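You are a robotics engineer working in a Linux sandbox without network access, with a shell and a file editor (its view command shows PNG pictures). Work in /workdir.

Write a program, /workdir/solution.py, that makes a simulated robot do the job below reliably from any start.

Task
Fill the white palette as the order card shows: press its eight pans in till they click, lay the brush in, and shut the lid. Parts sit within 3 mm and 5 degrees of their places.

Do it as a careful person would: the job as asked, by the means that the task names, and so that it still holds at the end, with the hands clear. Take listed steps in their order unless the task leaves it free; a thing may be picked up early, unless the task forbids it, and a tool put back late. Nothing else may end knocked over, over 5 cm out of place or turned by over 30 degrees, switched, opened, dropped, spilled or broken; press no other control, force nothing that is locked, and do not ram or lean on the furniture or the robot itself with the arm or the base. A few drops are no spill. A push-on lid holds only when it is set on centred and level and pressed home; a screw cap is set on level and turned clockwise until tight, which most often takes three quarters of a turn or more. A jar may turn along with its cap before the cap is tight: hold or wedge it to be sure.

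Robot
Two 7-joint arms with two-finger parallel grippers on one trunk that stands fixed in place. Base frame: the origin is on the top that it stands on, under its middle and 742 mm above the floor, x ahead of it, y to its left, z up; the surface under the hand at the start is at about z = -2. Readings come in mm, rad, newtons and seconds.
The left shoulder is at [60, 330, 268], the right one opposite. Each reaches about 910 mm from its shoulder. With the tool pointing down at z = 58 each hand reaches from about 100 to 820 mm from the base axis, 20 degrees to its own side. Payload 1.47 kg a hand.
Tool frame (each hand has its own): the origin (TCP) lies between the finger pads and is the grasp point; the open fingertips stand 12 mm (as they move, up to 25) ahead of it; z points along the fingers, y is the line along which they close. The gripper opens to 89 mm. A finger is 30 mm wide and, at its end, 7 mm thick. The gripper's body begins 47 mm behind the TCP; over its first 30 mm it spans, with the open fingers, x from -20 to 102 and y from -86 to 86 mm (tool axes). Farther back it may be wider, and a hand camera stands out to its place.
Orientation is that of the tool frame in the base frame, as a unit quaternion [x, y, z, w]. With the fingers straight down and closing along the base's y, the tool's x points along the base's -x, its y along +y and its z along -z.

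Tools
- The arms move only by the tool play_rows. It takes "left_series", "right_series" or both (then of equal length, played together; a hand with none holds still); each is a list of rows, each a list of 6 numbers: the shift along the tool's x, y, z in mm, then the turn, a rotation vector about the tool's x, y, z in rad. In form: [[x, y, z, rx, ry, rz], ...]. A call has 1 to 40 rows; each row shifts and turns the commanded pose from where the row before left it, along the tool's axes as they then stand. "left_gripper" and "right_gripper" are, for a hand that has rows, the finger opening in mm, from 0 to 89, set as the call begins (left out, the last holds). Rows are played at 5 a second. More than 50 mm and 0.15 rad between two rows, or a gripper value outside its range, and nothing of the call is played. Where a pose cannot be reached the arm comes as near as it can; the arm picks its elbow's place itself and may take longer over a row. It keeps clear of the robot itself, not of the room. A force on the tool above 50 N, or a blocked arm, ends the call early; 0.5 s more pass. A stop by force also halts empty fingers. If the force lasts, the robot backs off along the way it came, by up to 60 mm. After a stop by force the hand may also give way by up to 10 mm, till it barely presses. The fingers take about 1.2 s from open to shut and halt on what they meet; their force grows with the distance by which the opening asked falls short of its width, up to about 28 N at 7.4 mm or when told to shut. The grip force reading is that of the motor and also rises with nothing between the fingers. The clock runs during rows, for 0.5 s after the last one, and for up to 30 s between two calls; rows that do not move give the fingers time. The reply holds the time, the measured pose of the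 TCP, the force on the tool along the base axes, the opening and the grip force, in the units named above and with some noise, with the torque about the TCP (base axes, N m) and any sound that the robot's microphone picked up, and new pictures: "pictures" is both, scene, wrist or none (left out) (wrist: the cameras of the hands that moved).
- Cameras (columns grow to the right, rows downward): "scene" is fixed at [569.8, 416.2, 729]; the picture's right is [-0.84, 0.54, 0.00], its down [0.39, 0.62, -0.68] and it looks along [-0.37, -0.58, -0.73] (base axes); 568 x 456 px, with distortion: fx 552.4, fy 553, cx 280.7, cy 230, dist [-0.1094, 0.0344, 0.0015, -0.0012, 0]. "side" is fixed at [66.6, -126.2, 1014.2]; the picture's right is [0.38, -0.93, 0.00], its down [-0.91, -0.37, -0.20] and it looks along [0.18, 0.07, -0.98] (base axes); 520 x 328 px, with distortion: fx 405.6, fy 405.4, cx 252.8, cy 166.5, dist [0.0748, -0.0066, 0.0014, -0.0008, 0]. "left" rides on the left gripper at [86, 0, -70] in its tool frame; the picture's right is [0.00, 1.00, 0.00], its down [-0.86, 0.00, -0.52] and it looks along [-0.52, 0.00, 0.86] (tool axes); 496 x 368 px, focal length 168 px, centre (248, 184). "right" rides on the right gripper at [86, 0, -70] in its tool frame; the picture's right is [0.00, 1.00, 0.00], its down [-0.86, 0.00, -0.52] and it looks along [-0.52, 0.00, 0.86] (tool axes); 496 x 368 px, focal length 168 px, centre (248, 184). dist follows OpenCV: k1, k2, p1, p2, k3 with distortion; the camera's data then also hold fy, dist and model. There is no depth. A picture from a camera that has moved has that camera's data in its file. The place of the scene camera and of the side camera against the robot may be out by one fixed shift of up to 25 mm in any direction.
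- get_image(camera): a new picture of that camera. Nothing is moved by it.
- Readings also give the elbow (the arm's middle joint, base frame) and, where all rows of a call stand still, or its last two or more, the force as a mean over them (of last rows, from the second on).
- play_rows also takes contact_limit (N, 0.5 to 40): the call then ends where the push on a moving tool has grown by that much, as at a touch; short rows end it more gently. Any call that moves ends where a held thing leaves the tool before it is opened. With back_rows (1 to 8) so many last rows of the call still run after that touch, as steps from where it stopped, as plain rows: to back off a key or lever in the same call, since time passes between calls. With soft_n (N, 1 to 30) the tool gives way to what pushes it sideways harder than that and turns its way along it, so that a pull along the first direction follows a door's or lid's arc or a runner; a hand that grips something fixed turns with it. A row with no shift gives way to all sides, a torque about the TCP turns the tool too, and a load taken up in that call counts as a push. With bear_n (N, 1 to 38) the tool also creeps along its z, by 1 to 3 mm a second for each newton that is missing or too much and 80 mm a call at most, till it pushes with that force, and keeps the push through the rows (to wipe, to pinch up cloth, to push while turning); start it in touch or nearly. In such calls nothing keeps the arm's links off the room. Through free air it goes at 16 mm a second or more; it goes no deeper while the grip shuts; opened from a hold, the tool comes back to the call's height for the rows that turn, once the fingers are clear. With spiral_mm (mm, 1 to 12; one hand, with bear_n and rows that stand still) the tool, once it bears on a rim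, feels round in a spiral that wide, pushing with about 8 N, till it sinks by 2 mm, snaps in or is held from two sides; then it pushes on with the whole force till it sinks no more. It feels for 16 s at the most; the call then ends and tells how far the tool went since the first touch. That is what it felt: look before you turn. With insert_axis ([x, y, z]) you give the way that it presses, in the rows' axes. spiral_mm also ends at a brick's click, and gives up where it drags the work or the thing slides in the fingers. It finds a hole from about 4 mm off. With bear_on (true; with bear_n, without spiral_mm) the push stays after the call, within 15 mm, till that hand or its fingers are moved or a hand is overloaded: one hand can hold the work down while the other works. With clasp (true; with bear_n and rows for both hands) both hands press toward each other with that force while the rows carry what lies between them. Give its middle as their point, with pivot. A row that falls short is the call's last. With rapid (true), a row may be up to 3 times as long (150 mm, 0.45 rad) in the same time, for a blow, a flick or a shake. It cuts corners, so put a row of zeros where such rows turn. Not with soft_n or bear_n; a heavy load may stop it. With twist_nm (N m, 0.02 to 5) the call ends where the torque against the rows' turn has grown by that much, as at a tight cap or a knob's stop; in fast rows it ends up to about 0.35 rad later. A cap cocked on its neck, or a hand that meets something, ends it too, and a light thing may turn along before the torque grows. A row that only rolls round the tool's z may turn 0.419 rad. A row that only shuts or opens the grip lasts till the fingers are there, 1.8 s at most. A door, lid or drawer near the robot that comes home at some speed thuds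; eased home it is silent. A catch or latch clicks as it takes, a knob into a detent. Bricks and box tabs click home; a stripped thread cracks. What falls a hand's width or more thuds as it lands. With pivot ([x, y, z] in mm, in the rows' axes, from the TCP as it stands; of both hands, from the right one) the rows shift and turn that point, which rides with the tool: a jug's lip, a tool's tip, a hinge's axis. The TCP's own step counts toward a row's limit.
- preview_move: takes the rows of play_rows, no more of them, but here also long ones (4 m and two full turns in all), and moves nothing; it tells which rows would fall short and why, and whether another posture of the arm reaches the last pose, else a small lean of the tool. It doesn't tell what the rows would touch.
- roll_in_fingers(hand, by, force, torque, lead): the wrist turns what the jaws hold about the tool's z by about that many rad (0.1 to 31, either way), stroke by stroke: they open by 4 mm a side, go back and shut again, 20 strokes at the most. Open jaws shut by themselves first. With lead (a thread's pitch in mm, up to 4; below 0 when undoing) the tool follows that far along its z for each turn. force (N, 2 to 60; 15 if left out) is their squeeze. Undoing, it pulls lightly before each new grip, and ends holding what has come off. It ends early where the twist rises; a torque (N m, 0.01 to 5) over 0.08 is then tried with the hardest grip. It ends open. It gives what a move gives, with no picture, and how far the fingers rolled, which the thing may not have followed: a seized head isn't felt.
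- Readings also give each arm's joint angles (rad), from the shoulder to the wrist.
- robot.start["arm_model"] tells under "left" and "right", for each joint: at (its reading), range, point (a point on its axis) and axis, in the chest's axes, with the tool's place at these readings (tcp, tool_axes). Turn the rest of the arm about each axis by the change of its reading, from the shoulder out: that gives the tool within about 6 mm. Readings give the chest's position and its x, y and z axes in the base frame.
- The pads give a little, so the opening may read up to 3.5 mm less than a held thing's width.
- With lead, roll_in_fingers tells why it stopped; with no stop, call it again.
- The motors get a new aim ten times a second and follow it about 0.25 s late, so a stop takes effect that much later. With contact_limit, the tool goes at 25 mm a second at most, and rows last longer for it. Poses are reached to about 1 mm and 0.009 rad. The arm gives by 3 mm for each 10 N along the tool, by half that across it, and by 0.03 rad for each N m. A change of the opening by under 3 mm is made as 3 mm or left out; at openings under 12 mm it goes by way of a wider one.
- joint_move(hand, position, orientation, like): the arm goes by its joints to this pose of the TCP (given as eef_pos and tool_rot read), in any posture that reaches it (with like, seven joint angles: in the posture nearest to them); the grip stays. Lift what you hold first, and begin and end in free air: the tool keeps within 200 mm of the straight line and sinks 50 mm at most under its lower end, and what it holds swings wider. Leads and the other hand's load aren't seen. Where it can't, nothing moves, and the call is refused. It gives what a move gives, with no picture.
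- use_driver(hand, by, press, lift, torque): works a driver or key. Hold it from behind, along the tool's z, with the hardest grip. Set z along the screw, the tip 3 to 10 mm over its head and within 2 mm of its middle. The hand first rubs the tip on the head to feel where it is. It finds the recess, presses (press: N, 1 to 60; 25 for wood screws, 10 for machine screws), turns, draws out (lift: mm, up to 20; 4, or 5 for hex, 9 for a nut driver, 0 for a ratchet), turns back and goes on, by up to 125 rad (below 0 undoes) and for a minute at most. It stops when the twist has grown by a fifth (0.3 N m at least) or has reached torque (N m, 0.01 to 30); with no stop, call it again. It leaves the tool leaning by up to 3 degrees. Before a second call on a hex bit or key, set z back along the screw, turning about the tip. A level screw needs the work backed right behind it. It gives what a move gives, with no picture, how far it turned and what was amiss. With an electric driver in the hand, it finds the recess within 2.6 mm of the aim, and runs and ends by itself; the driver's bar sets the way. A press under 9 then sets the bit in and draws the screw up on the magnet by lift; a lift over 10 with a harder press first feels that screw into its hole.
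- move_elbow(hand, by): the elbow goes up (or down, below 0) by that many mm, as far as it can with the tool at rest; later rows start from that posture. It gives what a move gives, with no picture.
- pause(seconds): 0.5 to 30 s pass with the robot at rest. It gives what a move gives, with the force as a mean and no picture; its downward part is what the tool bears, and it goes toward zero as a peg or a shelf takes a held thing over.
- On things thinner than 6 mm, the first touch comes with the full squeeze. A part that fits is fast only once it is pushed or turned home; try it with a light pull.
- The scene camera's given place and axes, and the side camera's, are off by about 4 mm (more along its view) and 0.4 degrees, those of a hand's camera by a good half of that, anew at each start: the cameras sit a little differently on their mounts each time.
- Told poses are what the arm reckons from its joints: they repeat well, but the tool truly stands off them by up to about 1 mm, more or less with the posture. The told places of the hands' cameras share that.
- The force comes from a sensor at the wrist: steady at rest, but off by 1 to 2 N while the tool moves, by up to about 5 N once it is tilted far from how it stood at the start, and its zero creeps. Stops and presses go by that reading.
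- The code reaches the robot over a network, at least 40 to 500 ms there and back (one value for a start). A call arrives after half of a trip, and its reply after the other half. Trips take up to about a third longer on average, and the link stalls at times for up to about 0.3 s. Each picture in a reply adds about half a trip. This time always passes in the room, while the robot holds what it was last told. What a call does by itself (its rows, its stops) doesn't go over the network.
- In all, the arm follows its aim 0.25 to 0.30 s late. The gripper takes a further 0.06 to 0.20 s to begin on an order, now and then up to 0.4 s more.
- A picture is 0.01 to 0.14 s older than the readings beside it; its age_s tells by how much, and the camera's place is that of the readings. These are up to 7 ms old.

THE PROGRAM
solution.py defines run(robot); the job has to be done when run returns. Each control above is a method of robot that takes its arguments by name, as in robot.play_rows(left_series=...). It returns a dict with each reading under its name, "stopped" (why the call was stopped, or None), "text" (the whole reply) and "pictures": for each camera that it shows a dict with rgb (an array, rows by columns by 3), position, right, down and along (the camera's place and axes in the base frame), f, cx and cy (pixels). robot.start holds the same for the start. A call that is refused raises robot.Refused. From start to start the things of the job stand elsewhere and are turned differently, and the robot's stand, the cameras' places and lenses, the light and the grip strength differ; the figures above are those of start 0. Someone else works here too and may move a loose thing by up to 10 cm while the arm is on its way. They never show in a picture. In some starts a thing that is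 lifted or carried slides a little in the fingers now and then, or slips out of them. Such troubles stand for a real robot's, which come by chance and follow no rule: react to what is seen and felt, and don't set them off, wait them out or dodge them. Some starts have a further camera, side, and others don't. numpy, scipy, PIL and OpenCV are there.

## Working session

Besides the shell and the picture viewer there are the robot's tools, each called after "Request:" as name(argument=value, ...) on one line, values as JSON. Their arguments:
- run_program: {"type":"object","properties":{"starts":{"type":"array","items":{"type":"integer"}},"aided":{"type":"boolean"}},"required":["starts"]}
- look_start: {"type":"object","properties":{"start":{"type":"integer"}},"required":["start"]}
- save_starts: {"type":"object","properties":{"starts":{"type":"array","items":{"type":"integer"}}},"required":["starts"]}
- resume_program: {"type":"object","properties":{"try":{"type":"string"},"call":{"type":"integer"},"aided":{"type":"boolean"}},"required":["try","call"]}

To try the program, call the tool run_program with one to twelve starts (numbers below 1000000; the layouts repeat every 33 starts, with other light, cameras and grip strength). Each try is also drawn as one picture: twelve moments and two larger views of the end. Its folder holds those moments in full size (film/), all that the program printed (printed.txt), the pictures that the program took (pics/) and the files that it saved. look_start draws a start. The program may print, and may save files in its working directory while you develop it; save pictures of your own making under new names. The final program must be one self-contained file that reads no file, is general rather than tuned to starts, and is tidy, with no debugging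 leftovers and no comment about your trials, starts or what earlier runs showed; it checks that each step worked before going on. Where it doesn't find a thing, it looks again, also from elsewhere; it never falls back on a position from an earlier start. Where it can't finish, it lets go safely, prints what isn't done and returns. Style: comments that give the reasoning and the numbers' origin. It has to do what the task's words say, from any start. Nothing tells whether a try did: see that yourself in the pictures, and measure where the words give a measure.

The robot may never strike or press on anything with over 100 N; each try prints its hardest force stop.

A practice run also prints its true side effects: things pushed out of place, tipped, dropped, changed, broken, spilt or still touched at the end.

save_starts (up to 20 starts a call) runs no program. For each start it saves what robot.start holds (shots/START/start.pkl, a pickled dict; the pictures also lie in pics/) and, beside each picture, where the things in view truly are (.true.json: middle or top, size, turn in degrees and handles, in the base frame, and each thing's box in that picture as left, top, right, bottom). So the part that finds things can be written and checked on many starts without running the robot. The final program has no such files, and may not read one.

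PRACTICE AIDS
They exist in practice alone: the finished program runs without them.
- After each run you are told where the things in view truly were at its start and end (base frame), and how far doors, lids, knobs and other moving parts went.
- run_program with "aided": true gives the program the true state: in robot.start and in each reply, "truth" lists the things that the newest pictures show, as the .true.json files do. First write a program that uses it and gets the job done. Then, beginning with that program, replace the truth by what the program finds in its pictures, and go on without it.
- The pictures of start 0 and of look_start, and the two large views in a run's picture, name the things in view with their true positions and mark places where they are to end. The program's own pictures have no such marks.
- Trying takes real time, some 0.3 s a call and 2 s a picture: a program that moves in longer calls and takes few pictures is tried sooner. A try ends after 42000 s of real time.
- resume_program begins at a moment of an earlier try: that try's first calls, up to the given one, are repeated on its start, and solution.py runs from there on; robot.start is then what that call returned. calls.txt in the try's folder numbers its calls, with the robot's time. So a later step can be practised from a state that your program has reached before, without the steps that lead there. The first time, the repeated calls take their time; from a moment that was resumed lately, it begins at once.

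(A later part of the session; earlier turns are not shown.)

```bash
cd /workdir && cat src/s0_head.py src/s2_plan.py
```

```text
"""Fill the eyeshadow palette as the order card shows, lay the brush in and shut the lid.

Lengths are in mm, angles in rad and forces in N. The file has four parts:
geometry of the arms, motion planning, vision, and the job itself.
"""
import collections
import contextlib
import copy
import itertools

import cv2
import numpy as np
from scipy import ndimage
from scipy.optimize import least_squares, linear_sum_assignment
from scipy.sparse.csgraph import dijkstra
from scipy.spatial.transform import Rotation
from scipy.special import ndtr

# ---------------------------------------------------------------------------------------------
# Sizes of the parts, measured in close-up pictures and by touch. The palette's frame has its
# origin on the table under the middle of the deck, u along the row of wells, v toward the hinge.
# ---------------------------------------------------------------------------------------------
DECK = np.array([206., 92., 8.])
WELL = np.array([21., 35.])
WELL_U = np.arange(-84., 85., 24.)
WELL_V = -22.5
TROUGH = np.array([132.4, 40.])
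TROUGH_V = 22.3
HINGE = np.array([0., 47., 9.5])
LID_LENGTH, LID_THICKNESS = 93., 9.5
LID_OPEN, LID_STOP = np.radians([126, 135])
PAN = np.array([20., 34., 10.])
BRUSH = np.array([128., 12., 12.])
HANDLE = np.array([70., 12.])
BRUSH_STAND = np.array([70., 36., 15.])
CARD_WIDTH, CARD_LENGTH, CARD_SLOPE = 420., 300., np.radians(62)
SWATCH = np.array([36., 64.])
SWATCH_U, SWATCH_V = 44.5 * np.arange(-3.5, 4), 132.  # on the card's face, from the middle of its foot

UP = np.array([0., 0., 1.])


class Setback(Exception):
    """A step didn't work out; the job takes a new look and tries again."""


# =============================================================================================
# The room and the ways through it
# =============================================================================================
class Box:
    """A thing or an obstacle: its middle, axes and size. Rounding turns it into a cylinder."""

    def __init__(self, p, R, size, rounding=0.):
        self.p, self.R, self.size = np.array(p, float), np.array(R, float), np.array(size, float)
        self.rounding = rounding

    @property
    def yaw(self):
        return heading(self.R[:, 1]) - np.pi / 2

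    def at(self, *local):
        return self.p + self.R @ np.array(local, float)

    def local(self, points):
        return (points - self.p) @ self.R

    def spheres(self):
        """Spheres that fill the box, in its own frame."""
        r = self.size.min() / 2
        ticks = [np.linspace(r - side / 2, side / 2 - r, int(np.ceil(side / r / 2))) for side in self.size]
        return np.array([(*centre, r) for centre in itertools.product(*ticks)])


def box_distance(points, boxes):
    """Distance from each point to the nearest of the boxes, negative inside."""
    nearest = np.full(points.shape[:-1], np.inf)
    for box in boxes:
        x, y, z = np.moveaxis(abs(box.local(points)) - box.size / 2 + [box.rounding, box.rounding, 0], -1, 0)
        flat = np.hypot(x.clip(0), y.clip(0)) + np.maximum(x, y).clip(None, 0) - box.rounding
        nearest = np.minimum(nearest, np.hypot(flat.clip(0), z.clip(0)) + np.maximum(flat, z).clip(None, 0))
    return nearest


def sphere_gap(a, radii_a, b, radii_b):
    """Smallest gap between two sets of spheres, for each posture."""
    squared = (a * a).sum(-1)[..., None] + (b * b).sum(-1)[..., None, :] - 2 * a @ np.swapaxes(b, -1, -2)
    return (np.sqrt(squared.clip(0)) - radii_a[:, None] - radii_b).min((-1, -2))


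# The robot's fixed parts: the camera mast (foot, neck, plate, leaning pole), then each arm's
# flange and the sockets behind it.
STAND = [Box((0, 0, 25), np.eye(3), (114, 114, 54), 57), Box((0, 0, 75), np.eye(3), (96, 96, 56), 48),
         Box((-25, 0, 109), np.eye(3), (192, 58, 22)), Box((-69, 0, 370), turn(1, -.23), (44, 44, 520), 10)]
STAND += [Box((60, 330 * side, 6), np.eye(3), (128, 128, 24), 64) for side in (1, -1)]
STAND += [Box((2, 330 * side, 55), np.eye(3), (44, 70, 60)) for side in (1, -1)]
# Round the arms' feet the robot's guard keeps to coarser shapes; preview_move shows their size.
GUARDED = STAND + [Box((x, 330 * side, z), np.eye(3), size, rounding) for side in (1, -1)
                   for x, z, size, rounding in ((60, 50, (125, 125, 110), 31), (56, 61, (176, 136, 55), 66))]


class Room:
    """What is known about the table and the things on it."""

    def __init__(self):
        self.table = -5.  # a first guess, as the robot stands on the table; vision and touch refine it
        self.things = {}  # the loose things by name
        self.rolls = collections.Counter()  # the quarter turns that a fallen pan needs to lie powder up
        self.palette = None
        self.lid_angle = None
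        self.lid_sags = True  # left leaning back, it sinks to its stop as the palette is worked on
        self.filled = set()  # the wells with a pan in them
        self.fixed = []  # the card, the cartons and whatever else must stay untouched
        self.bumps = []  # where fingertips came down on something that no picture had shown
        self.posture = {}
        self.failed = collections.Counter()

    @contextlib.contextmanager
    def trying(self, *way):
        """Counts a setback against a way of doing a step, given from the general to the particular."""
        try:
            yield
        except Setback:
            self.failed.update(way[:length] for length in range(2, len(way) + 1))
            raise

    def doubt(self, *way):
        """What a way costs for the setbacks that it and its kin have had, so that others get their turn."""
        return .5 * sum(self.failed[way[:length]] for length in range(2, len(way) + 1))

    def changed(self, **changes):
        """A copy for trying out a plan."""
        room = copy.copy(self)
        room.things, room.posture = dict(self.things), dict(self.posture)
        vars(room).update(changes)
        return room

    def lid(self, angle=None):
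        R = self.palette.R @ turn(0, -(self.lid_angle if angle is None else angle))
        length = LID_LENGTH + 6  # with its tab
        return Box(self.palette.at(*HINGE) + R @ [0, -length / 2, LID_THICKNESS / 2], R,
                   (DECK[0], length, LID_THICKNESS))

    def deck(self, height=16.):
        """The palette's base; by default as high as the pans and the brush stand in it."""
        return Box(self.palette.at(0, 0, height / 2), self.palette.R, (*DECK[:2], height))

    def seat(self, well, bottom=4.):
        """A pan in its well, or for None the brush in its trough, with its bottom that high."""
        if well is None:
            return Box(self.palette.at(0, TROUGH_V, bottom + BRUSH[2] / 2), self.palette.R, BRUSH)
        return Box(self.palette.at(WELL_U[well], WELL_V, bottom + PAN[2] / 2), self.palette.R, PAN)

    def over_deck(self, point):
        """Whether a pan with its middle there must lie at least partly on the palette."""
        return (abs(self.palette.local(point))[:2] < DECK[:2] / 2 + 8).all()

    def obstacles(self, ignore=()):
        named = dict(self.things)
        if self.palette is not None:
            named.update(deck=self.deck(), lid=self.lid())
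            if self.lid_sags and self.lid_angle > 1.9:
                named.update(sagged_lid=self.lid(LID_STOP))
        return GUARDED + self.fixed + [box for name, box in named.items() if name not in ignore]

    def clearance(self, hand, q, tool, ignore=()):
        """The least room round the arm in each posture. Ignoring 'table' lets the fingers touch it."""
        centres, radii = arm_spheres(hand, q, tool)
        ends = np.cumsum([len(spheres) for spheres in ARM_SPHERES])
        padded = radii + ARM_ROOM * (np.arange(len(radii)) < ends[-1])
        gap = sphere_gap(centres[:, ends[3] + 3:], padded[ends[3] + 3:], centres[:, :ends[1]], radii[:ends[1]])
        centres, radii, padded = centres[:, ends[0]:], radii[ends[0]:], padded[ends[0]:]
        other = arm_spheres(OTHER[hand], self.posture[OTHER[hand]], hand_spheres(89))
        gap = np.minimum(gap, sphere_gap(centres, radii, *other) - ROOM_BETWEEN_ARMS)
        above = centres[..., 2] - self.table
        if 'table' in ignore:
            above[:, radii < 10] = np.inf
        return np.minimum(gap, (np.minimum(above, box_distance(centres, self.obstacles(ignore))) - padded).min(1))


def best_posture(room, hand, p, R, tool, ignore=(), wanted=12.):
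    """The plainest posture for a pose that leaves room round the arm, with its cost, or None."""
    q = postures(hand, p, R)
    q = q[np.argsort(strain(q))]
    # With the arm swivelled flat or the wrist turned over, rows make the elbow wander.
    q = q[(abs(q[:, 2]) < 1.25) & (abs(q[:, 4]) < 1.5)]
    if not len(q):
        return None
    # What the hand itself runs into, no posture can mend.
    most = (box_distance(placed(tool, p, R), room.obstacles(ignore)) - tool[:, 3]).min()
    if most < 0:
        return None
    gap = room.clearance(hand, q[:1], tool, ignore)
    if gap[0] < min(wanted, most - .01):
        q = q[::len(q) // 16 + 1]
        gap = room.clearance(hand, q, tool, ignore)
    cost = strain(q[:len(gap)]) + 2 * (1 - gap / wanted).clip(0) ** 2 + 1e3 * (gap < 0)
    best = np.argmin(cost)
    return (q[best], cost[best]) if gap[best] >= 0 else None


def follow(room, hand, q, R, points, tool, ignore=(), least=0.):
    """The last posture of a straight move through the points, or None if it can't be made."""
    path = [q]
    for p in points:
        q = nearest_posture(hand, p, R, q)
        if q is None or abs(q - path[-1])[3:].max() > .6:
            return None
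        path.append(q)
    return q if room.clearance(hand, np.array(path[1:]), tool, ignore).min() >= least else None


def between(hand, a, b):
    """Postures on the joints' straight way from a to b, some 15 mm apart at the tool."""
    p = link_frames(hand, np.linspace(a, b, 9))[-1][0]
    length = np.linalg.norm(np.diff(p, axis=0), axis=1).sum() + 110 * abs(b - a).max()
    return np.linspace(a, b, int(length / 15) + 3)


def short_legs(hand, a, b):
    """Stops on the joints' straight way from a to b, so close together that joint_move keeps to it.

    It would take a way of its own where the tool strays 200 mm from a line or sinks by 50 mm, and
    it refuses to tilt a load by more than 1 rad at a time.
    """
    p, R = link_frames(hand, np.linspace(a, b, 17))[-1]
    if (np.linalg.norm(p - np.linspace(p[0], p[-1], 17), axis=1).max() < 140
            and p[:, 2].min() > p[[0, -1], 2].min() - 35 and np.ptp(np.arcsin(R[:, 2, 0])) < .85):
        return [b]
    return short_legs(hand, a, (a + b) / 2) + short_legs(hand, (a + b) / 2, b)


def find_way(room, hand, goal, tool, spare, refused):
    """Postures that lead to the goal round all obstacles and refused postures, or None."""
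    start = room.posture[hand]
    ends = np.array([start, goal])
    end_p, end_R = link_frames(hand, ends)[-1]
    end_gap = room.clearance(hand, ends, tool)

    def free(q):
        # Next to either end there need be no more room than there is at that end.
        away = np.linalg.norm(link_frames(hand, q)[-1][0][:, None] - end_p, axis=2)
        need = np.minimum((end_gap - 3 + .04 * away).min(1), spare)
        return ((room.clearance(hand, q, tool) >= np.maximum(need, min(end_gap.min() - 1, 0)))
                & (abs(q[:, None] - refused).max(2) > .1).all(1))

    if free(between(hand, start, goal)).all():
        return short_legs(hand, start, goal)
    # A roadmap of random postures, whose legs are checked only once a shortest way uses them.
    nodes = [start, goal]
    for (q, p, R), rise in itertools.product(zip(ends, end_p, end_R), (25, 60, 110, 180)):
        nodes += [nearest_posture(hand, p + rise * UP, R, q), nearest_posture(hand, p - rise * R[:, 2], R, q)]
    nodes = [q for q in nodes if q is not None]
    rng, blocked, clear = np.random.default_rng(0), set(), set()
    bearings = [heading(p - SHOULDER[hand]) for p in end_p]
    for widen in (.2, .5, 1., 1.):
        for _ in range(30):
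            bearing = rng.uniform(min(bearings) - widen, max(bearings) + widen)
            p = SHOULDER[hand] + turn(2, bearing)[:, 0] * rng.uniform(190, 560)
            p[2] = end_p[:, 2].min() + rng.uniform(0, 350 * widen)
            q = plain_posture(hand, p, pointing_down(bearing))
            if q is not None:
                q[6] = rng.choice([start[6], goal[6], rng.uniform(*sorted(ends[:, 6]))])
                nodes += [q] if free(q[None])[0] else []
        q = np.array(nodes)
        p = link_frames(hand, q)[-1][0] * [1, 1, 2]  # climbing counts double, so loads stay low
        length = np.linalg.norm(p[:, None] - p, axis=2) + 100 * abs(q[:, None] - q).max(2) + 100
        for _ in range(150):
            for i, j in blocked:
                length[i, j] = length[j, i] = 0
            before = dijkstra(length, indices=1, return_predecessors=True)[1]
            if before[0] < 0:
                break
            way = [0]
            while way[-1] != 1:
                way.append(before[way[-1]])
            for leg in zip(way, way[1:]):
                if leg not in clear and not free(between(hand, q[leg[0]], q[leg[1]])).all():
                    blocked.add(leg)
                    break
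                clear.add(leg)
            else:
                return [stop for i, j in zip(way, way[1:]) for stop in short_legs(hand, q[i], q[j])]
    return None


# Postures of an idle arm, upright and folded outward. Its shoulder bulges by 124 mm on one side,
# which these turn outward, backward or forward, out of the working arm's way.
PARKS = [np.array([q1, q2, -np.pi / 2 - q1, 2. - lean, 0, np.pi - 2, 0])
         for q1, q2, lean in ((-2.9, .25, .06), (1.3, -.25, .25), (-1.57, .25, .25))]


def parks(room, hand):
    """The parks for an arm, beginning with the one that it is in, if any."""
    return sorted(PARKS, key=lambda park: abs(park - room.posture[hand]).max() > .3)


class Reach:
    """A way to bring one hand to a pose: straight in from a point above, where it can look first."""

    def __init__(self, hand, p, R, opening, ignore, back, posture, cost, other):
        self.hand, self.p, self.R, self.opening = hand, p, R, opening
        self.ignore = ignore  # what the hand may touch there
        self.back, self.posture = back, posture  # from the pose to that point, and the joints there
        self.cost, self.other = cost, other  # other is the idle arm's park


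def plan_reach(room, hand, p, R, opening, ignore=(), back=40.):
    """How a hand can get to a pose with the other arm parked; None if it can't."""
    tool, ignore, other = hand_spheres(opening), ('table', *ignore), OTHER[hand]
    if (box_distance(placed(tool, p, R), room.obstacles(ignore)) < tool[:, 3]).any():
        return None
    best = None
    for rank, park in enumerate(parks(room, other)):
        extra = .3 if rank else .15 * (abs(park - room.posture[other]).max() > .3)
        if best is not None and best.cost < extra + .1:
            break
        trial = room.changed(posture={**room.posture, other: park})
        found = best_posture(trial, hand, p, R, tool, ignore)
        if found is None or (best is not None and best.cost <= found[1] + extra):
            continue
        for far, way in itertools.product((back, .6 * back), (-R[:, 2], UP)):
            q = follow(trial, hand, found[0], R, p + np.outer([.25, .5, .75, 1], far * way), tool, ignore)
            if q is not None:
                best = Reach(hand, p, R, opening, ignore, far * way, q, found[1] + extra + .5 * (far < back), park)
                break
    return best


class Grip:
    """How a hand holds a thing.

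    quarter counts quarter turns about the vertical, and shift moves the thing along the pads.
    A final grip is one in which it goes into the palette: the fingertips then stay 3 mm above
    its bottom, since a pan sinks 2.5 mm into its well before it meets the catch. In a rolling
    grip a pan is laid down a quarter turn on, with that face up which looked along its x.
    """

    def __init__(self, quarter, tilt, shift, final, rolling=False):
        self.quarter, self.tilt, self.shift, self.final, self.rolling = quarter, tilt, shift, final, rolling
        self.tip_gap = 3. if final else 1.5

    def key(self):
        return self.tilt, self.quarter, self.shift

    def width(self, thing):
        return thing.size[1 - self.quarter % 2]

    def pose(self, thing):
        yaw = thing.yaw + self.quarter * np.pi / 2
        R, width = pointing_down(yaw, self.tilt), self.width(thing)
        # Tilted fingers hold with their low corner, so that part of the pad goes to the middle.
        p = thing.p - self.shift * turn(2, yaw)[:, 0] - R @ [-10 * np.sin(2 * self.tilt), 0, finger_reach(width) - 4]
        p[2] = thing.p[2] - thing.size[2] / 2 + self.tip_gap - low_corner(R, width)[2]
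        return p, R


Option = collections.namedtuple('Option', 'cost grip reach')
NO_OPTION = Option(np.inf, None, None)


def cheapest(options):
    return min(options, key=lambda option: option.cost, default=NO_OPTION)


def press_pose(room, well, grip):
    """Where the shut fingers press a pan that was set in with that grip."""
    seat = room.seat(well, 5.5)
    p, R = grip.pose(seat)
    top = seat.at(0, 0, PAN[2] / 2) - low_corner(R, 0)
    return (top if grip.tilt else np.r_[p[:2], top[2]]), R


def plan_places(room, well, hands=HANDS):
    """The ways to set a pan into its well, or the brush into its trough."""
    seat, options = room.seat(well, 5.5), []
    for tilt, hand, quarter in itertools.product((0, .25, -.25, .45, .6), hands, (0, 2)):
        # Steep tilts are for wells right by the robot; they lean the way that keeps the camera on top.
        if tilt > .3 and cheapest(options).cost < 2 * tilt:
            break
        # The fingers are 10 mm wider than a pan and would land on its neighbour, so they stand out
        # toward an empty well. Tilted ones clear both neighbours.
        for side in [0] if tilt or well is None else [side for side in (1, -1) if well + side not in room.filled]:
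            grip = Grip(quarter, tilt, 4 * side * (quarter - 1), True)
            reach = plan_reach(room, hand, *grip.pose(seat), grip.width(seat) + 7, ('deck',))
            if reach and (well is None or plan_reach(room, hand, *press_pose(room, well, grip), 0, ('deck',))):
                options.append(Option(reach.cost + 2 * abs(tilt) + room.doubt(well, hand, *grip.key()), grip, reach))
    return options


def fingertips(p, R, opening):
    """The two upright strips through which the fingertips come down at a pose."""
    level = turn(2, heading(R[:, 1]) - np.pi / 2)
    return [Box(p + low_corner(R, opening) + side * (opening / 2 + 3.5) * R[:, 1], level, (30, 7, 60))
            for side in (1, -1)]


def plan_pick(room, name, hand, grip):
    """The way to take a thing in one grip, with the fingers as wide as its neighbours allow."""
    thing = room.things[name]
    ignore = (name, 'deck') if room.over_deck(thing.p) else (name,)
    for extra, play in ((0, 14), (.7, 8)):
        reach = plan_reach(room, hand, *grip.pose(thing), grip.width(thing) + play, ignore)
        if reach is not None:
            tips = np.array([tip.p for tip in fingertips(reach.p, reach.R, reach.opening)])
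            extra += 2.5 * max(1 - box_distance(tips, room.bumps).min() / 15, 0)
            return Option(reach.cost + extra + room.doubt(name, hand, *grip.key()), grip, reach)
    return NO_OPTION


def plan_onward_pick(room, name, places):
    """The best way to take a thing so that it can go straight on to one of the places, or be righted."""
    if room.rolls[name]:
        # The hand leans toward the powder and holds the pan by its upper corner, so that the
        # fingertips stand out by only 2.5 mm beyond the face on which it is to lie.
        grip = Grip(0, -.55, room.things[name].size[0] / 2 - 20, False, rolling=True)
        pick = cheapest(plan_pick(room, name, hand, grip) for hand in HANDS)
        return pick._replace(cost=pick.cost + cheapest(places).cost)
    best, tried = NO_OPTION, set()
    for place in sorted(places, key=lambda option: option.cost):
        hand, tilt, shift = hold = place.reach.hand, place.grip.tilt, place.grip.shift
        if hold in tried or place.cost > best.cost - .1:
            continue
        tried.add(hold)
        pick = cheapest(plan_pick(room, name, hand, Grip(quarter, tilt, shift, True)) for quarter in (0, 2))
        best = cheapest([best, pick._replace(cost=pick.cost + place.cost)])
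    return best


def plan_any_pick(room, name, limit):
    """The best way to take a thing anyhow, for less than limit."""
    quarters = (0, 2) if name == 'brush' or room.rolls[name] == 1 else range(4)  # no finger on the powder
    shifts = (0, 20, -20, 30, -30, 42, -42) if name == 'brush' else (0, 5, -5, 10, -10)
    tilts = 0, .25, -.25, .45, -.45, .65, -.62, .8
    best = NO_OPTION
    for tilt, shift, quarter, hand in itertools.product(tilts, shifts, quarters, HANDS):
        extra = 2 * abs(tilt) + abs(shift) / 20
        if extra + .1 < min(limit, best.cost):
            pick = plan_pick(room, name, hand, Grip(quarter, tilt, shift, False))
            best = cheapest([best, pick._replace(cost=pick.cost + extra)])
    return best


def lies_flat(room, name):
    """False for a thing on the palette, and for a brush that may lean on something."""
    thing = room.things[name]
    if name != 'brush':
        return not room.over_deck(thing.p)
    axis = np.linspace(thing.at(-62, 0, 0), thing.at(62, 0, 0), 20)
    return box_distance(axis, room.obstacles((name,))[len(GUARDED):]).min() > 2


def plan_fetch(room, name, well):
    """The best next step toward putting a thing in, as (Option, angle for the lid).

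    A grip that isn't final means laying the thing aside and taking it anew, which costs 1.2;
    swinging the lid out of the way or back costs 1.
    """
    bare = room.changed()
    del bare.things[name]
    open_angle = LID_OPEN if room.lid_angle < LID_OPEN - .12 else room.lid_angle
    open_places = plan_places(bare.changed(lid_angle=open_angle), well)
    best, best_angle = NO_OPTION, room.lid_angle
    for angle in [room.lid_angle] + [a for a in (open_angle, 1.75, 1.4, 1.05, .8) if abs(a - room.lid_angle) > .1]:
        swing = float(angle != room.lid_angle)
        if swing + cheapest(open_places).cost >= best.cost:
            break
        trial = room.changed(lid_angle=angle)
        places = open_places if angle == open_angle else plan_places(bare.changed(lid_angle=angle), well)
        pick = plan_onward_pick(trial, name, places) if lies_flat(room, name) else NO_OPTION
        later = 1.2 + min(cheapest(places).cost, cheapest(open_places).cost + 1)
        aside = plan_any_pick(trial, name, min(pick.cost, best.cost - swing) - later)
        pick = cheapest([pick, aside._replace(cost=aside.cost + later)])
        if pick.cost + swing < best.cost:
            best, best_angle = pick._replace(cost=pick.cost + swing), angle
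    return best, best_angle


def spot_name(point):
    return tuple(point[:2] // 60)


def plan_aside(room, held, carried):
    """A free spot for the thing in the hand, from which it can be taken in the grip that it needs next."""
    hand, name, well, grip, load = held
    # Whichever way the table stands, it covers this area between the arms.
    spots = np.array([(x, y, room.table + load.size[2] / 2) for x in range(150, 401, 15) for y in range(-270, 271, 15)])
    space = np.minimum(*(box_distance(spots + height * UP, room.obstacles() + room.bumps) for height in (0, 70)))
    space -= load.size.max() / 2
    merit = space.clip(None, 75) - .04 * np.linalg.norm(spots - carried.p, axis=1) - 1e3 * (space < 15)
    after = room.changed(lid_angle=max(room.lid_angle, LID_OPEN - .03))
    places, best = plan_places(after, well), NO_OPTION
    while merit.max() > -500 and best.cost > cheapest(places).cost + .6:
        spot = spots[merit.argmax()]
        merit[np.linalg.norm(spots - spot, axis=1) < 60] = -1e3
        for spin in np.radians([0, 45, -45, 90, -90, 135, -135, 180]):
            after.things[name] = thing = Box(spot, turn(2, carried.yaw + spin), load.size)
            R, width = thing.R @ load.R.T, grip.width(thing)
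            p = spot - R @ load.p
            p[2] = max(p[2], room.table - low_corner(R, width)[2])
            reach = plan_reach(room, hand, p, R, width + 10)
            if reach is not None and reach.cost < best.cost:
                cost = reach.cost + min(plan_onward_pick(after, name, places).cost, 20) + .05 * abs(spin)
                best = cheapest([best, Option(cost + 2 * room.doubt('spot', spot_name(reach.p)), grip, reach)])
    return best


def lid_push(room, angle, closing, u, R):
    """The TCP of shut fingers that push the lid at that angle, 14 mm in from its free edge."""
    F, behind = room.palette.R @ turn(0, -angle), room.palette.R[:, 1] * (1 if closing else -1)
    tip = room.palette.at(u, *HINGE[1:]) + F @ [0, -LID_LENGTH - 2, LID_THICKNESS * closing]
    # They push the edge with their side, except where the lid's top faces up at them.
    tip += 14 * F[:, 1] + 15 * abs(R[2, 0]) * UP if closing and F[:, 2] @ R[:, 2] < 0 else 14 * R[:, 2]
    return tip + (abs(behind @ R[:, :2]) @ [15, 8]) * behind - R[:, 2] * finger_reach(0)


def plan_lid(room, target):
    """How to push the lid along its arc to an angle, as (Reach, u, quarter), or None."""
    sense = np.sign(target - room.lid_angle)
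    angles = np.linspace(room.lid_angle, target, 5)
    # The lid is taken to be a little ahead all along, so that the intended touch doesn't count.
    room = room.changed(lid_sags=False, lid_angle=angles[0] + .06 * sense)
    leans = (0, 0), (0, .3), (0, -.3), (1, .3), (1, -.3)  # as (axis of the palette, angle)
    choices = itertools.product(leans, (0, 45, -45, 92, -92, 103, -103), (.17, .1, .05), range(4), HANDS)
    best, least = None, np.inf
    for (axis, lean), u, run_up, quarter, hand in choices:
        extra = 2 * abs(lean) + abs(u) / 120 + 7 * (.17 - run_up) + room.doubt('lid', hand, u, quarter)
        if extra + .1 >= least:
            continue
        R = room.palette.R @ turn(axis, lean) @ pointing_down(quarter * np.pi / 2)
        start, touch = (lid_push(room, angle, sense < 0, u, R) for angle in (angles[0] - sense * run_up, angles[0]))
        reach = plan_reach(room, hand, np.r_[start[:2], max(start[2], touch[2])], R, 0)
        if reach is None or reach.cost + extra >= least:
            continue
        q, trial = reach.posture, room.changed(posture={**room.posture, OTHER[hand]: reach.other})
        for angle in angles:
            trial.lid_angle, p = angle + .12 * sense, lid_push(room, angle, sense < 0, u, R)
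            q = follow(trial, hand, q, R, [p - 30 * R[:, 2], p], hand_spheres(0), ('deck',))
            if q is None:
                break
        else:
            best, least = (reach, u, quarter), reach.cost + extra
    return best
```

```bash
cd /workdir && cat src/s6_eyes.py
```

```text
# =============================================================================================
# Looking round
# =============================================================================================
CAMERA = np.array([86., 0., -70.])  # in the tool frame
AREA = (-70, -800), (560, 720)  # all of the table that the hands can reach
# The left hand's first round as (x, y, z, yaw, tilt): the card, then the table from its middle outward.
TOUR = [(330, 110, 230, -2.95, -.7), (250, 120, 250, -np.pi / 2, 0), (310, 340, 250, -np.pi / 2, 0),
        (200, 520, 250, np.pi / 2, 0)]
MISSING, GLIMPSED, SEEN = range(3)
LEAST_SCORE = .35  # things in plain view score 0.5 to 0.85, and the bare table nothing


def card_block(face, width=CARD_WIDTH):
    return Box(face.at(0, CARD_LENGTH / 2, -75), face.R, (width, CARD_LENGTH, 150))


class Eyes:
    """Takes pictures with the hand cameras and keeps the room up to date with what they show."""

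    def __init__(self, robot, arms, room):
        self.robot, self.arms, self.room = robot, arms, room
        self.offset, self.table_colour = {}, {}
        # The loose things, look-alikes first: the brush has the colour of one pan, its stand of another.
        self.trust = dict.fromkeys(['brush', 'stand', *PAN_COLOURS], MISSING)
        self.taken = set()  # those in a hand or in their place
        self.dropped = set()  # the pans that may lie any way up
        self.misses, self.mirages = [], []
        self.palette_lost = False
        self.rng = np.random.default_rng(0)

    def shoot(self, hand):
        picture = self.robot.get_image(camera=hand)['pictures'][hand]
        return picture, self.arms.pose(hand), self.arms.opening(hand), self.room.posture

    def view(self, hand, shot=None):
        view = View(*(shot or self.shoot(hand)), self.offset[hand])
        label(view, table_colour(view, self.room, self.table_colour[hand]))
        return view

    def tour(self, hand, shift):
        """One hand's round of views, which also tell how its camera sits and sees the table."""
        shots, side = [], SIDE[hand]
        self.arms.park(OTHER[hand])
        for *p, yaw, tilt in TOUR:
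            pose = (p + shift) * [1, side, 1], pointing_down(yaw * side, tilt)
            found = best_posture(self.room, hand, *pose, hand_spheres(89))
            if found is not None:
                self.arms.travel(hand, found[0])
                shots.append(self.shoot(hand))
        if not shots:
            raise Setback(f'the {hand} hand gets no view of the table')
        views = [View(*shot, np.zeros(3)) for shot in shots]
        errors, shares = map(np.array, zip(*map(camera_error, views)))
        self.offset[hand] = np.median(errors[shares >= .8 * shares.max()], 0)
        self.table_colour[hand] = table_colour(min(views, key=lambda view: np.hypot(*view.p[:2])), self.room)
        return [self.view(hand, shot) for shot in shots]

    def survey(self, shift):
        """Find everything; returns the colours that the card asks for."""
        room, arms = self.room, self.arms
        for hand in HANDS:
            if arms.pose(hand)[0][2] < 315:  # the card, the tallest thing, ends at 265
                arms.move(hand, np.r_[arms.aim[hand][0][:2], 320], step=45)
        # Till they are found, the card may lean anywhere ahead, and cartons or the lid stand anywhere.
        room.fixed = [card_block(card_at(400, 0), 900), Box((300, 0, 50), np.eye(3), (900, 1800, 130))]
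        inner_first = sorted(HANDS, key=lambda hand: SIDE[hand] * arms.pose(hand)[0][1])
        views = [view for hand in inner_first for view in self.tour(hand, shift)]
        if not self.refind_palette(views, *AREA):
            raise Setback("the palette isn't in sight")
        room.lid_angle = find_lid_angle(views, room)
        score, face = find_card([view for view in views if view.R[0, 2] > .3], room.table)
        order = read_card(views, face) if score > .4 else None  # the card scores 1 or more
        if order is None:
            raise Setback("the order card isn't in sight")
        room.fixed = [card_block(face)] + find_cartons(views, room.table, (250, -900), (720, 900))
        self.notice(views, *AREA, 1.5)
        return order

    def refind_palette(self, views, low, high, hidden=()):
        score, rough = find_palette(TopView(views, self.room.table + DECK[2], low, high, 3., hidden), self.room.filled)
        return score > .35 and self.refit_palette(views, rough, hidden)

    def refit_palette(self, views, rough, hidden):
        palette = fit_palette(views, self.room, rough, hidden)
        if palette is not None:
            self.room.palette, self.room.table = palette, palette.p[2]
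        return palette is not None

    def check_palette(self, view, hidden=()):
        """Measure the palette anew; False if it isn't where it was, so that plans have to change."""
        old = self.room.palette
        if not (self.refit_palette([view], old, [*hidden, *lid_frame(self.room)])
                or self.refind_palette([view], old.p[:2] - 240, old.p[:2] + 240, hidden)):
            self.palette_lost = True
            raise Setback("the palette isn't where it was")
        new = self.room.palette
        return np.linalg.norm(new.p - old.p) + 100 * abs(wrap(new.yaw - old.yaw)) < 12

    def check_lid(self, hand):
        """Measure the lid from right above its edge, and the palette if the hand leaves enough of it in view."""
        room, view = self.room, self.view(hand)
        self.refit_palette([view], room.palette, lid_frame(room))
        angle = find_lid_angle([view], room)
        self.palette_lost = abs(angle - room.lid_angle) > .3  # it may have sagged by 0.16, and views err by 0.1
        if self.palette_lost:
            raise Setback("the lid isn't where it should be")
        room.lid_angle = angle

    def seek_palette(self):
        """Find the palette and its lid anew, from two sides at least."""
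        room, views = self.room, []
        for _ in range(6):
            views += self.look_at(room.palette.at(*self.rng.uniform(-40, 40, 2) + [0, 40], 40), (220, 290))
            if len(views) > 1 and (self.refit_palette(views, room.palette, lid_frame(room))
                                   or self.refind_palette(views, *AREA)):
                room.lid_angle, self.palette_lost = find_lid_angle(views, room), False
                return
        raise Setback("the palette isn't in sight")

    def notice(self, views, low, high, step):
        """Bring the loose things up to date. One that is missing stays an obstacle where it was."""
        room, (low, high) = self.room, np.clip([low, high], *AREA)
        top = TopView(views, room.table + 9, low, high + step, step, [room.deck(12), *lid_frame(room), *room.fixed])
        for mirage in self.mirages:
            top.hide(mirage)
        for name in [name for name in self.trust if name not in self.taken | self.dropped]:
            old, score = room.things.get(name), 0
            if old is not None and top.sees(old) > .5:
                score, thing = find_thing(top, name, old)
                if score < LEAST_SCORE * top.sees(old) ** 3:
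                    self.trust[name] = MISSING
            # What only one view shows at a new place may be a reflection.
            confirmed = score >= LEAST_SCORE or len(views) > 1
            if score < LEAST_SCORE and self.trust[name] != SEEN:
                (score, thing), old = find_thing(top, name), None
                score *= name != 'white' or not self.dropped or shows_white(views, thing)
            if score >= LEAST_SCORE:
                trust = SEEN if confirmed and score > .45 and top.sees(thing) > .95 else GLIMPSED
                # A glimpse is no reason to doubt a good look, unless it shows that the thing has shifted.
                shifted = old is not None and np.linalg.norm(thing.p - old.p) > 12
                if trust >= self.trust[name] + (old is None) or shifted:
                    room.things[name], self.trust[name] = thing, trust
            if name not in PAN_COLOURS and self.trust[name]:
                top.hide(room.things[name])

    def take(self, name):
        del self.room.things[name]
        self.taken.add(name)

    def put(self, name, thing, trust):
        if trust == MISSING and name in PAN_COLOURS:
            self.dropped.add(name)
        self.room.things[name], self.trust[name] = thing, MISSING if name in self.dropped else trust
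        self.taken.discard(name)

    def missed(self, name):
        """A thing couldn't be had where it seemed to lie; the third time, that was something else."""
        thing, self.trust[name] = self.room.things[name], MISSING
        self.misses.append(thing)
        if sum(np.linalg.norm(thing.p - miss.p) < 15 for miss in self.misses) > 2:
            self.mirages.append(thing)

    def glance(self, view):
        middle = (view.p + view.origin)[:2] / 2
        self.notice([view], middle - 190, middle + 190, 1.2)

    def inspect(self, name, hand):
        """Look at a thing from right above it."""
        view = self.view(hand)
        self.glance(view)
        thing = self.room.things[name]
        # A pan's rim gleams by 0.3 or more, the edge of a black patch of something else by under 0.1.
        if name == 'black' and self.trust[name] and name not in self.dropped and rim_gleam(view, thing) < .18:
            self.trust[name] = MISSING
            self.mirages.append(thing)

    def brush_on_deck(self, view):
        """The brush if it lies on the palette, else None."""
        room = self.room
        hidden = [room.seat(well) for well in room.filled] + lid_frame(room)
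        top = TopView([view], room.table + 13, room.palette.p[:2] - 150, room.palette.p[:2] + 150, 1., hidden)
        score, brush = find_thing(top, 'brush', on_table=False)
        return brush if score > LEAST_SCORE and room.over_deck(brush.p) else None

    def look_at(self, point, heights=(170, 250), side=(0, 0, 0)):
        """A list with a new view of a point, from that side if possible; empty if no hand can get one."""
        room, rng = self.room, self.rng
        blinds = STAND + room.fixed + lid_frame(room)
        blinds += [Box(SHOULDER[hand] * [1, 1, .6], np.eye(3), (100, 100, 320), 50) for hand in HANDS]
        options = []
        for _ in range(150):
            R = pointing_down(rng.uniform(-np.pi, np.pi))
            # These directions lie in the sharp part of the picture, ahead of the fingers.
            camera = point + rng.uniform(*heights) * R @ [rng.uniform(.1, .55), rng.uniform(-.7, .7), -1]
            hidden = (box_distance(np.linspace(point + 22 * RING[::2], camera, 35), blinds) < 1).any(0).mean()
            distance = np.linalg.norm(camera - point)
            options.append((hidden + distance / 600 - (camera - point) @ side / distance / 2, camera - R @ CAMERA, R))
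        for _, p, R in sorted(options, key=lambda option: option[0]):
            for hand in sorted(HANDS, key=lambda hand: np.linalg.norm(self.arms.pose(hand)[0] - p)):
                reach = plan_reach(room, hand, p + R[:, 2], R, self.arms.opening(hand), back=1.)
                # Folded as far as it goes, an arm is often refused for being too near itself.
                if reach is not None and reach.cost < .7 and reach.posture[3] < 3.1:
                    self.arms.approach(reach)
                    return [self.view(hand)]
        return []

    def examine(self, name, place):
        """Look for a dropped pan round a place from three sides, then closely for how it lies."""
        room, pan, all_views = self.room, Box(place, np.eye(3), PAN), []
        for half, heights in ((170, (170, 220)), (45, (110, 170))):
            sides = pan.R[:, 0], pan.R[:, 1], -pan.R[:, 0]
            views = [view for side in sides for view in self.look_at(pan.p, heights, side)]
            if not views:
                return
            all_views += views
            area = pan.p[:2] - half, pan.p[:2] + half
            self.notice(views, pan.p[:2] - 200, pan.p[:2] + 200, 1.2)
            others = [Box(box.p, box.R, box.size + 2) for other, box in room.things.items() if self.trust[other]]
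            score, pan = find_dropped_pan(views, room, name, *area, others + self.mirages + room.fixed)
            # The table and the palette's lines score up to 0.09, a pan mostly over 0.25.
            if score < .11 or (pan.p[:2].clip(*AREA) != pan.p[:2]).any():
                return
            room.things[name] = pan
        flat = pan.size[2] == PAN[2]
        if flat and self.trust['white'] != SEEN and not faces_forward(views, pan, name) and shows_white(all_views, pan):
            name = 'white'  # it isn't the one that was sought
        forward = faces_forward(all_views if flat else views, pan, name)
        room.things[name] = Box(pan.p, pan.R @ turn(2, np.pi * (not forward)), pan.size)
        room.rolls[name], self.trust[name] = 2 * (not forward) if flat else 1, SEEN
        if not room.rolls[name] and not room.over_deck(pan.p):
            self.dropped.discard(name)

    def peer(self, name, place):
        """Look for a thing round a place. A glimpse of it counts if a second look bears it out."""
        room = self.room
        for second in (False, True):
            for view in self.look_at(place):
                self.glance(view)
                brush = self.brush_on_deck(view) if name == 'brush' and not self.trust[name] else None
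                if brush is not None:
                    self.put(name, brush, SEEN)
            if self.trust[name] != GLIMPSED:
                return
            if second:
                self.trust[name] = SEEN if np.linalg.norm(room.things[name].p - place) < 15 else MISSING
            place = room.things[name].p

    def seek(self, name):
        """Make sure of where a thing is: look where it was, where things hide, then everywhere."""
        room = self.room
        nooks = [room.palette.at(u, 95, 0)[:2] for u in (-70, 70)]
        nooks += [(x, y * side) for side in (1, -1) for x, y in ((-10, 420), (10, 170))]
        rest = [(x, y * side) for side in (1, -1) for x, y in ((180, 90), (370, 90), (370, 300), (180, 300),
                                                               (130, 500), (330, 500), (230, 670))]
        places = [np.r_[xy, room.table + 9] for xy in nooks + rest]
        if name in room.things:
            last = room.things[name].p
            places = [last, last] + sorted(places, key=lambda place: np.linalg.norm(place - last))
        while self.trust[name] != SEEN and places:
            (self.examine if name in self.dropped else self.peer)(name, places.pop(0))
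        if self.trust[name] != SEEN:
            # The next search takes nothing for granted and, for a pan, goes by the other sign.
            self.misses, self.mirages = [], []
            self.dropped ^= {name} & set(PAN_COLOURS)
            room.rolls[name] = 0
            raise Setback(f"the {name} one isn't to be found")
```

```bash
cd /workdir && cat src/s3_arms.py; grep -n "def find_held_pan" -A45 src/s5_scene.py; cat dev/mk.sh dev/ev.sh dev/lg.sh
```

```text
# =============================================================================================
# Moving the arms
# =============================================================================================
def rows_through(start, poses):
    """The rows of play_rows that lead from one pose through the others."""
    rows = []
    for (p0, R0), (p1, R1) in zip([start] + poses, poses):
        rows.append(np.r_[(p1 - p0) @ R0, Rotation.from_matrix(R0.T @ R1).as_rotvec()].tolist())
    return rows


class Arms:
    """The robot's controls in terms of poses in the base frame."""

    def __init__(self, robot, room):
        self.robot, self.room = robot, room
        self.heard = ''
        self.note(robot.start)
        # Rows count from the commanded pose, which differs from the measured one under load.
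        self.aim = {hand: self.pose(hand) for hand in HANDS}

    def note(self, reply):
        self.reading = reply
        self.heard += ' '.join(line for line in reply.get('text', '').splitlines() if line.startswith('heard'))
        self.room.posture = {hand: np.array(reply[f'{hand}_joint angles']) for hand in HANDS}
        return reply

    def pose(self, hand):
        return (np.array(self.reading[f'{hand}_eef_pos']),
                Rotation.from_quat(self.reading[f'{hand}_tool_rot']).as_matrix())

    def opening(self, hand):
        return self.reading[f'{hand}_gripper_width']

    def force(self, hand):
        return np.array(self.reading[f'{hand}_ft_force'])

    def play(self, hand, poses, opening=None, **options):
        """One row to each pose. A stop that wasn't asked for is a setback."""
        if opening is not None:
            options[f'{hand}_gripper'] = float(opening)
        for first in range(0, len(poses), 40):
            part = poses[first:first + 40]
            rows = rows_through(self.aim[hand], part)
            reply = self.note(self.robot.play_rows(**{f'{hand}_series': rows}, **options))
            if 'out of reach' in reply['text']:
                self.aim[hand] = self.pose(hand)
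                if reply['stopped'] or np.linalg.norm(self.aim[hand][0] - part[-1][0]) > 2:
                    raise Setback(f'the {hand} arm falls short')
            elif not reply['stopped']:
                self.aim[hand] = part[-1]
            elif 'as much as was asked' in reply['stopped']:
                start, (end, R) = self.aim[hand][0], part[-1]
                way = (end - start) / np.linalg.norm(end - start)
                self.aim[hand] = start + way * ((self.pose(hand)[0] - start) @ way), R
                break
            else:
                self.aim[hand] = self.pose(hand)
                raise Setback(reply['stopped'])
        return reply

    def move(self, hand, p, R=None, step=25., rest=0, **options):
        """Straight to a pose, then some rows at rest."""
        p0, R0 = self.aim[hand]
        spin = np.zeros(3) if R is None else Rotation.from_matrix(R0.T @ R).as_rotvec()
        count = int(max(np.linalg.norm(p - p0) / step, np.linalg.norm(spin) / .13)) + 1
        shares = np.r_[np.arange(1, count + 1) / count, np.ones(rest)]
        poses = [(p0 + (p - p0) * s, R0 @ Rotation.from_rotvec(spin * s).as_matrix()) for s in shares]
        return self.play(hand, poses, **options)

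    def shift(self, hand, by, **options):
        return self.move(hand, self.aim[hand][0] + by, **options)

    def touch(self, hand, by, limit=3., step=1.5):
        """Feel along a line; True at a touch. The limit lies above the 2 N that motion alone reads."""
        return bool(self.shift(hand, by, step=step, contact_limit=limit)['stopped'])

    def press(self, hand, sound, step):
        """From a touch, push down harder step by step till the sound is heard, and let go.

        Returns how low the TCP came.
        """
        start, idle, lowest = self.aim[hand][0], self.force(hand) * [1, 1, 0], self.pose(hand)[0][2]
        with contextlib.suppress(Setback):  # the jolt as a catch gives way may stop the call
            for _ in range(30):
                force = self.force(hand) - idle
                if sound in self.heard or force[2] > 42:  # catches take about 35 N at most, and calls stop at 50 N
                    break
                # A millimetre adds 3.3 N at most. Under load the tool also strays sideways and would
                # drag the palette, so it gives way to that force.
                self.shift(hand, np.r_[.15 * force[:2], -min(step, (47 - force[2]) / 3.3)], rest=2)
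                lowest = min(lowest, self.pose(hand)[0][2])
        self.move(hand, start + 2 * UP, step=6)
        return lowest

    def set_opening(self, hand, opening):
        self.play(hand, [self.aim[hand]], opening)
        return self.opening(hand)

    def swing(self, hand, q, halvings=3):
        """To a posture by the joints; False if the robot refuses even in short legs."""
        p, R = link_frames(hand, q)[-1]
        try:
            reply = self.note(self.robot.joint_move(hand=hand, position=p.tolist(), like=q.tolist(),
                                                    orientation=Rotation.from_matrix(R).as_quat().tolist()))
        except self.robot.Refused:
            stops = (self.room.posture[hand] + q) / 2, q
            return halvings > 0 and all(self.swing(hand, stop, halvings - 1) for stop in stops)
        self.aim[hand] = self.pose(hand) if reply['stopped'] else (p, R)
        if reply['stopped']:
            raise Setback(reply['stopped'])
        return True

    def travel(self, hand, goal, load=None):
        """Round the obstacles to a posture; load is the Box that the hand holds, in its frame."""
        room, tool, refused = self.room, hand_spheres(self.opening(hand)), np.zeros((0, 7))
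        if load is not None:
            spheres = load.spheres()
            tool = np.r_[tool, np.c_[placed(spheres, load.p, load.R), spheres[:, 3]]]
        while len(refused) < 4:
            way = find_way(room, hand, goal, tool, 18, refused) or find_way(room, hand, goal, tool, 5, refused)
            if way is None:
                break
            stuck = next((q for q in way if not self.swing(hand, q)), None)
            if stuck is None:
                return
            refused = np.r_[refused, [(room.posture[hand] + stuck) / 2]]
        raise Setback(f'the {hand} arm finds no free way')

    def park(self, hand, q=None):
        q = parks(self.room, hand)[0] if q is None else q
        if abs(self.room.posture[hand] - q).max() > .3:
            self.travel(hand, q)

    def approach(self, reach, load=None):
        """To the point above a pose. Empty fingers travel at the narrower of their two openings."""
        hand = reach.hand
        self.park(OTHER[hand], reach.other)
        change = 0 if load is not None else reach.opening - self.opening(hand)
        if change < -1.5:
            self.set_opening(hand, reach.opening)
        self.travel(hand, reach.posture, load)
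        if change > 1.5:
            self.set_opening(hand, reach.opening)

    def back_off(self, hand):
        """Out from among the things after a setback: back along the fingers or straight up."""
        p, R = self.aim[hand] = self.pose(hand)
        tool = hand_spheres(self.opening(hand))

        def space(by):
            centres = placed(tool, p + by, R)
            gaps = np.minimum(box_distance(centres, self.room.obstacles()), centres[:, 2] - self.room.table)
            return (gaps - tool[:, 3]).min()

        if space(0) < 20:
            self.shift(hand, max((-40 * R[:, 2], 40 * UP, 0 * UP), key=lambda by: space(by) + space(by / 2)), step=12)
284:def find_held_pan(view, pan):
285-    """A pan between the fingers, set right along the pads by the edges of its powder, 18 mm apart."""
286-    ticks = np.arange(-20, 20, .1)
287-    points = grid(pan.at(0, 0, PAN[2] / 2), pan.R[:, 0], pan.R[:, 1], ticks, np.arange(-10., 10.5))
288-    profile = view.sample(view.rgb, points).mean(0)
289-    slope = np.linalg.norm(ndimage.gaussian_filter1d(profile, 3, axis=0, order=1), axis=1)
290-    # White powder has faint edges, so the calm between them counts as much as their strength.
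291-    strength = np.log(slope / (profile.mean(1) + 10) + .003)
292-    score = np.roll(strength, 90) + np.roll(strength, -90) - 2 * ndimage.maximum_filter1d(strength, 125)
293-    middle = np.where(abs(ticks) < 8, score, -np.inf).argmax()
294-    ends = [ticks[end - 10 + slope[end - 10:end + 11].argmax()] for end in (middle - 90, middle + 90)]
295-    return Box(pan.at(np.mean(ends), 0, 0), pan.R, PAN)
296-
297-
298-def measure_brush(view, brush):
299-    """The brush set right lengthwise by its pink handle.
300-
301-    Both ends serve to find that, but only the nearer one to measure: the other is seen at a flat angle.
302-    """
303-    ticks, length = np.arange(-70, 70, .25), int(HANDLE[0] / .25)
304-    toward = brush.R[:, 0] * np.sign(brush.local(view.origin)[0])
305-    points = grid(brush.at(0, 0, BRUSH[2] / 2), toward, brush.R[:, 1], ticks, np.arange(-2., 2.5))
306-    rise = ndimage.gaussian_filter1d(view.sample(view.tones, points)[..., 0].mean(0), 5, order=1)
307-    end = ticks[length + (rise[:-length] - rise[length:]).argmax()]
308-    end = ticks[np.where(abs(ticks - end) < 4, rise, np.inf).argmin()]
309-    return Box(brush.p + toward * (end - HANDLE[0] / 2), brush.R, BRUSH)
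310-
311-
312-def find_palette(top, filled):
313-    """The palette's rough place from its white deck with the black hollows, as (score, Box)."""
314-    # In blue the deck is 1.75 times as bright as the table, and the hollows are darker still.
315-    shade = top.mean([(view.tones @ np.float32([-1 / 3, 2 / 3, 3]) * 2 - .2).clip(-1, 1) for view in top.views])
316-    light = [patch((24, 30), (side * 84, TROUGH_V), 8) for side in (1, -1)]
317-    light += [patch((196, 0), (0, v), 8) for v in (-43, -1.5)] + [patch((0, 30), (u, WELL_V), 8) for u in (-99, 99)]
318-    dark = [patch(WELL - 8, (u, WELL_V), 10) for well, u in enumerate(WELL_U) if well not in filled]
319-    dark += [patch(TROUGH - 8, (0, TROUGH_V), 10)]
320-    where = np.minimum(top.blurred(np.float32(shade > .4), 100), top.blurred(np.float32(shade < -.4), 100)) > .03
321-    score, x, y, yaw = top.match([(shade, np.concatenate(light)), (-shade, np.concatenate(dark))], where, 6,
322-                                 np.radians(np.arange(0, 360, 5)))
323-    return score / 2, Box((x, y, top.z - DECK[2]), turn(2, yaw), DECK)
324-
325-
326-def rectangle(middle, size, bright):
327-    """The four edges of a rectangle on the deck, bright outside (1) or inside (-1)."""
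328-    corner = [np.r_[middle + size * [a, b] / 2, DECK[2]] for a, b in ((-1, -1), (1, -1), (1, 1), (-1, 1))]
329-    outward = [(0, -1, 0), (1, 0, 0), (0, 1, 0), (-1, 0, 0)]
#!/bin/bash
cd /workdir; if [ "$1" = final ]; then cat src/s[0-9]*.py > solution.py; else cat src/s[0-9]*.py dev/tap.py dev/dbg.py $1 > solution.py; fi; python -m py_compile solution.py && wc -l solution.py
#!/bin/bash
# ev.sh run from to : events only
awk -v a=$2 -v b=$3 '/^[0-9]/{n=$1} n>=a&&n<=b&&/# (dropped|forward|plan |aside|pressed)|!!|REFUSED/{print n $0}' /workdir/runs/$1/log.txt | sed -E 's/ +/ /g; s/ [0-9.]+s$//; s/\.( |\])/\1/g; s/3 views score //; s/# //; s/dropped /D /; s/ lid [0-9]+//; s/Setback: //; s/\[ /[/g; s/ open[0-9]+//' | cut -c1-${4:-110}
#!/bin/bash
# lg.sh run from to
awk -v a=$2 -v b=$3 '/^[0-9]/{n=$1} n>=a&&n<=b' /workdir/runs/$1/log.txt | sed -E 's/ F \[-?[01]\.[0-9], -?[01]\.[0-9], -?[01]\.[0-9]\]//; s/[a-z_]*\/(fetch|approach)\///g; s/set_pan\///' | uniq | cut -c1-${4:-150}
```

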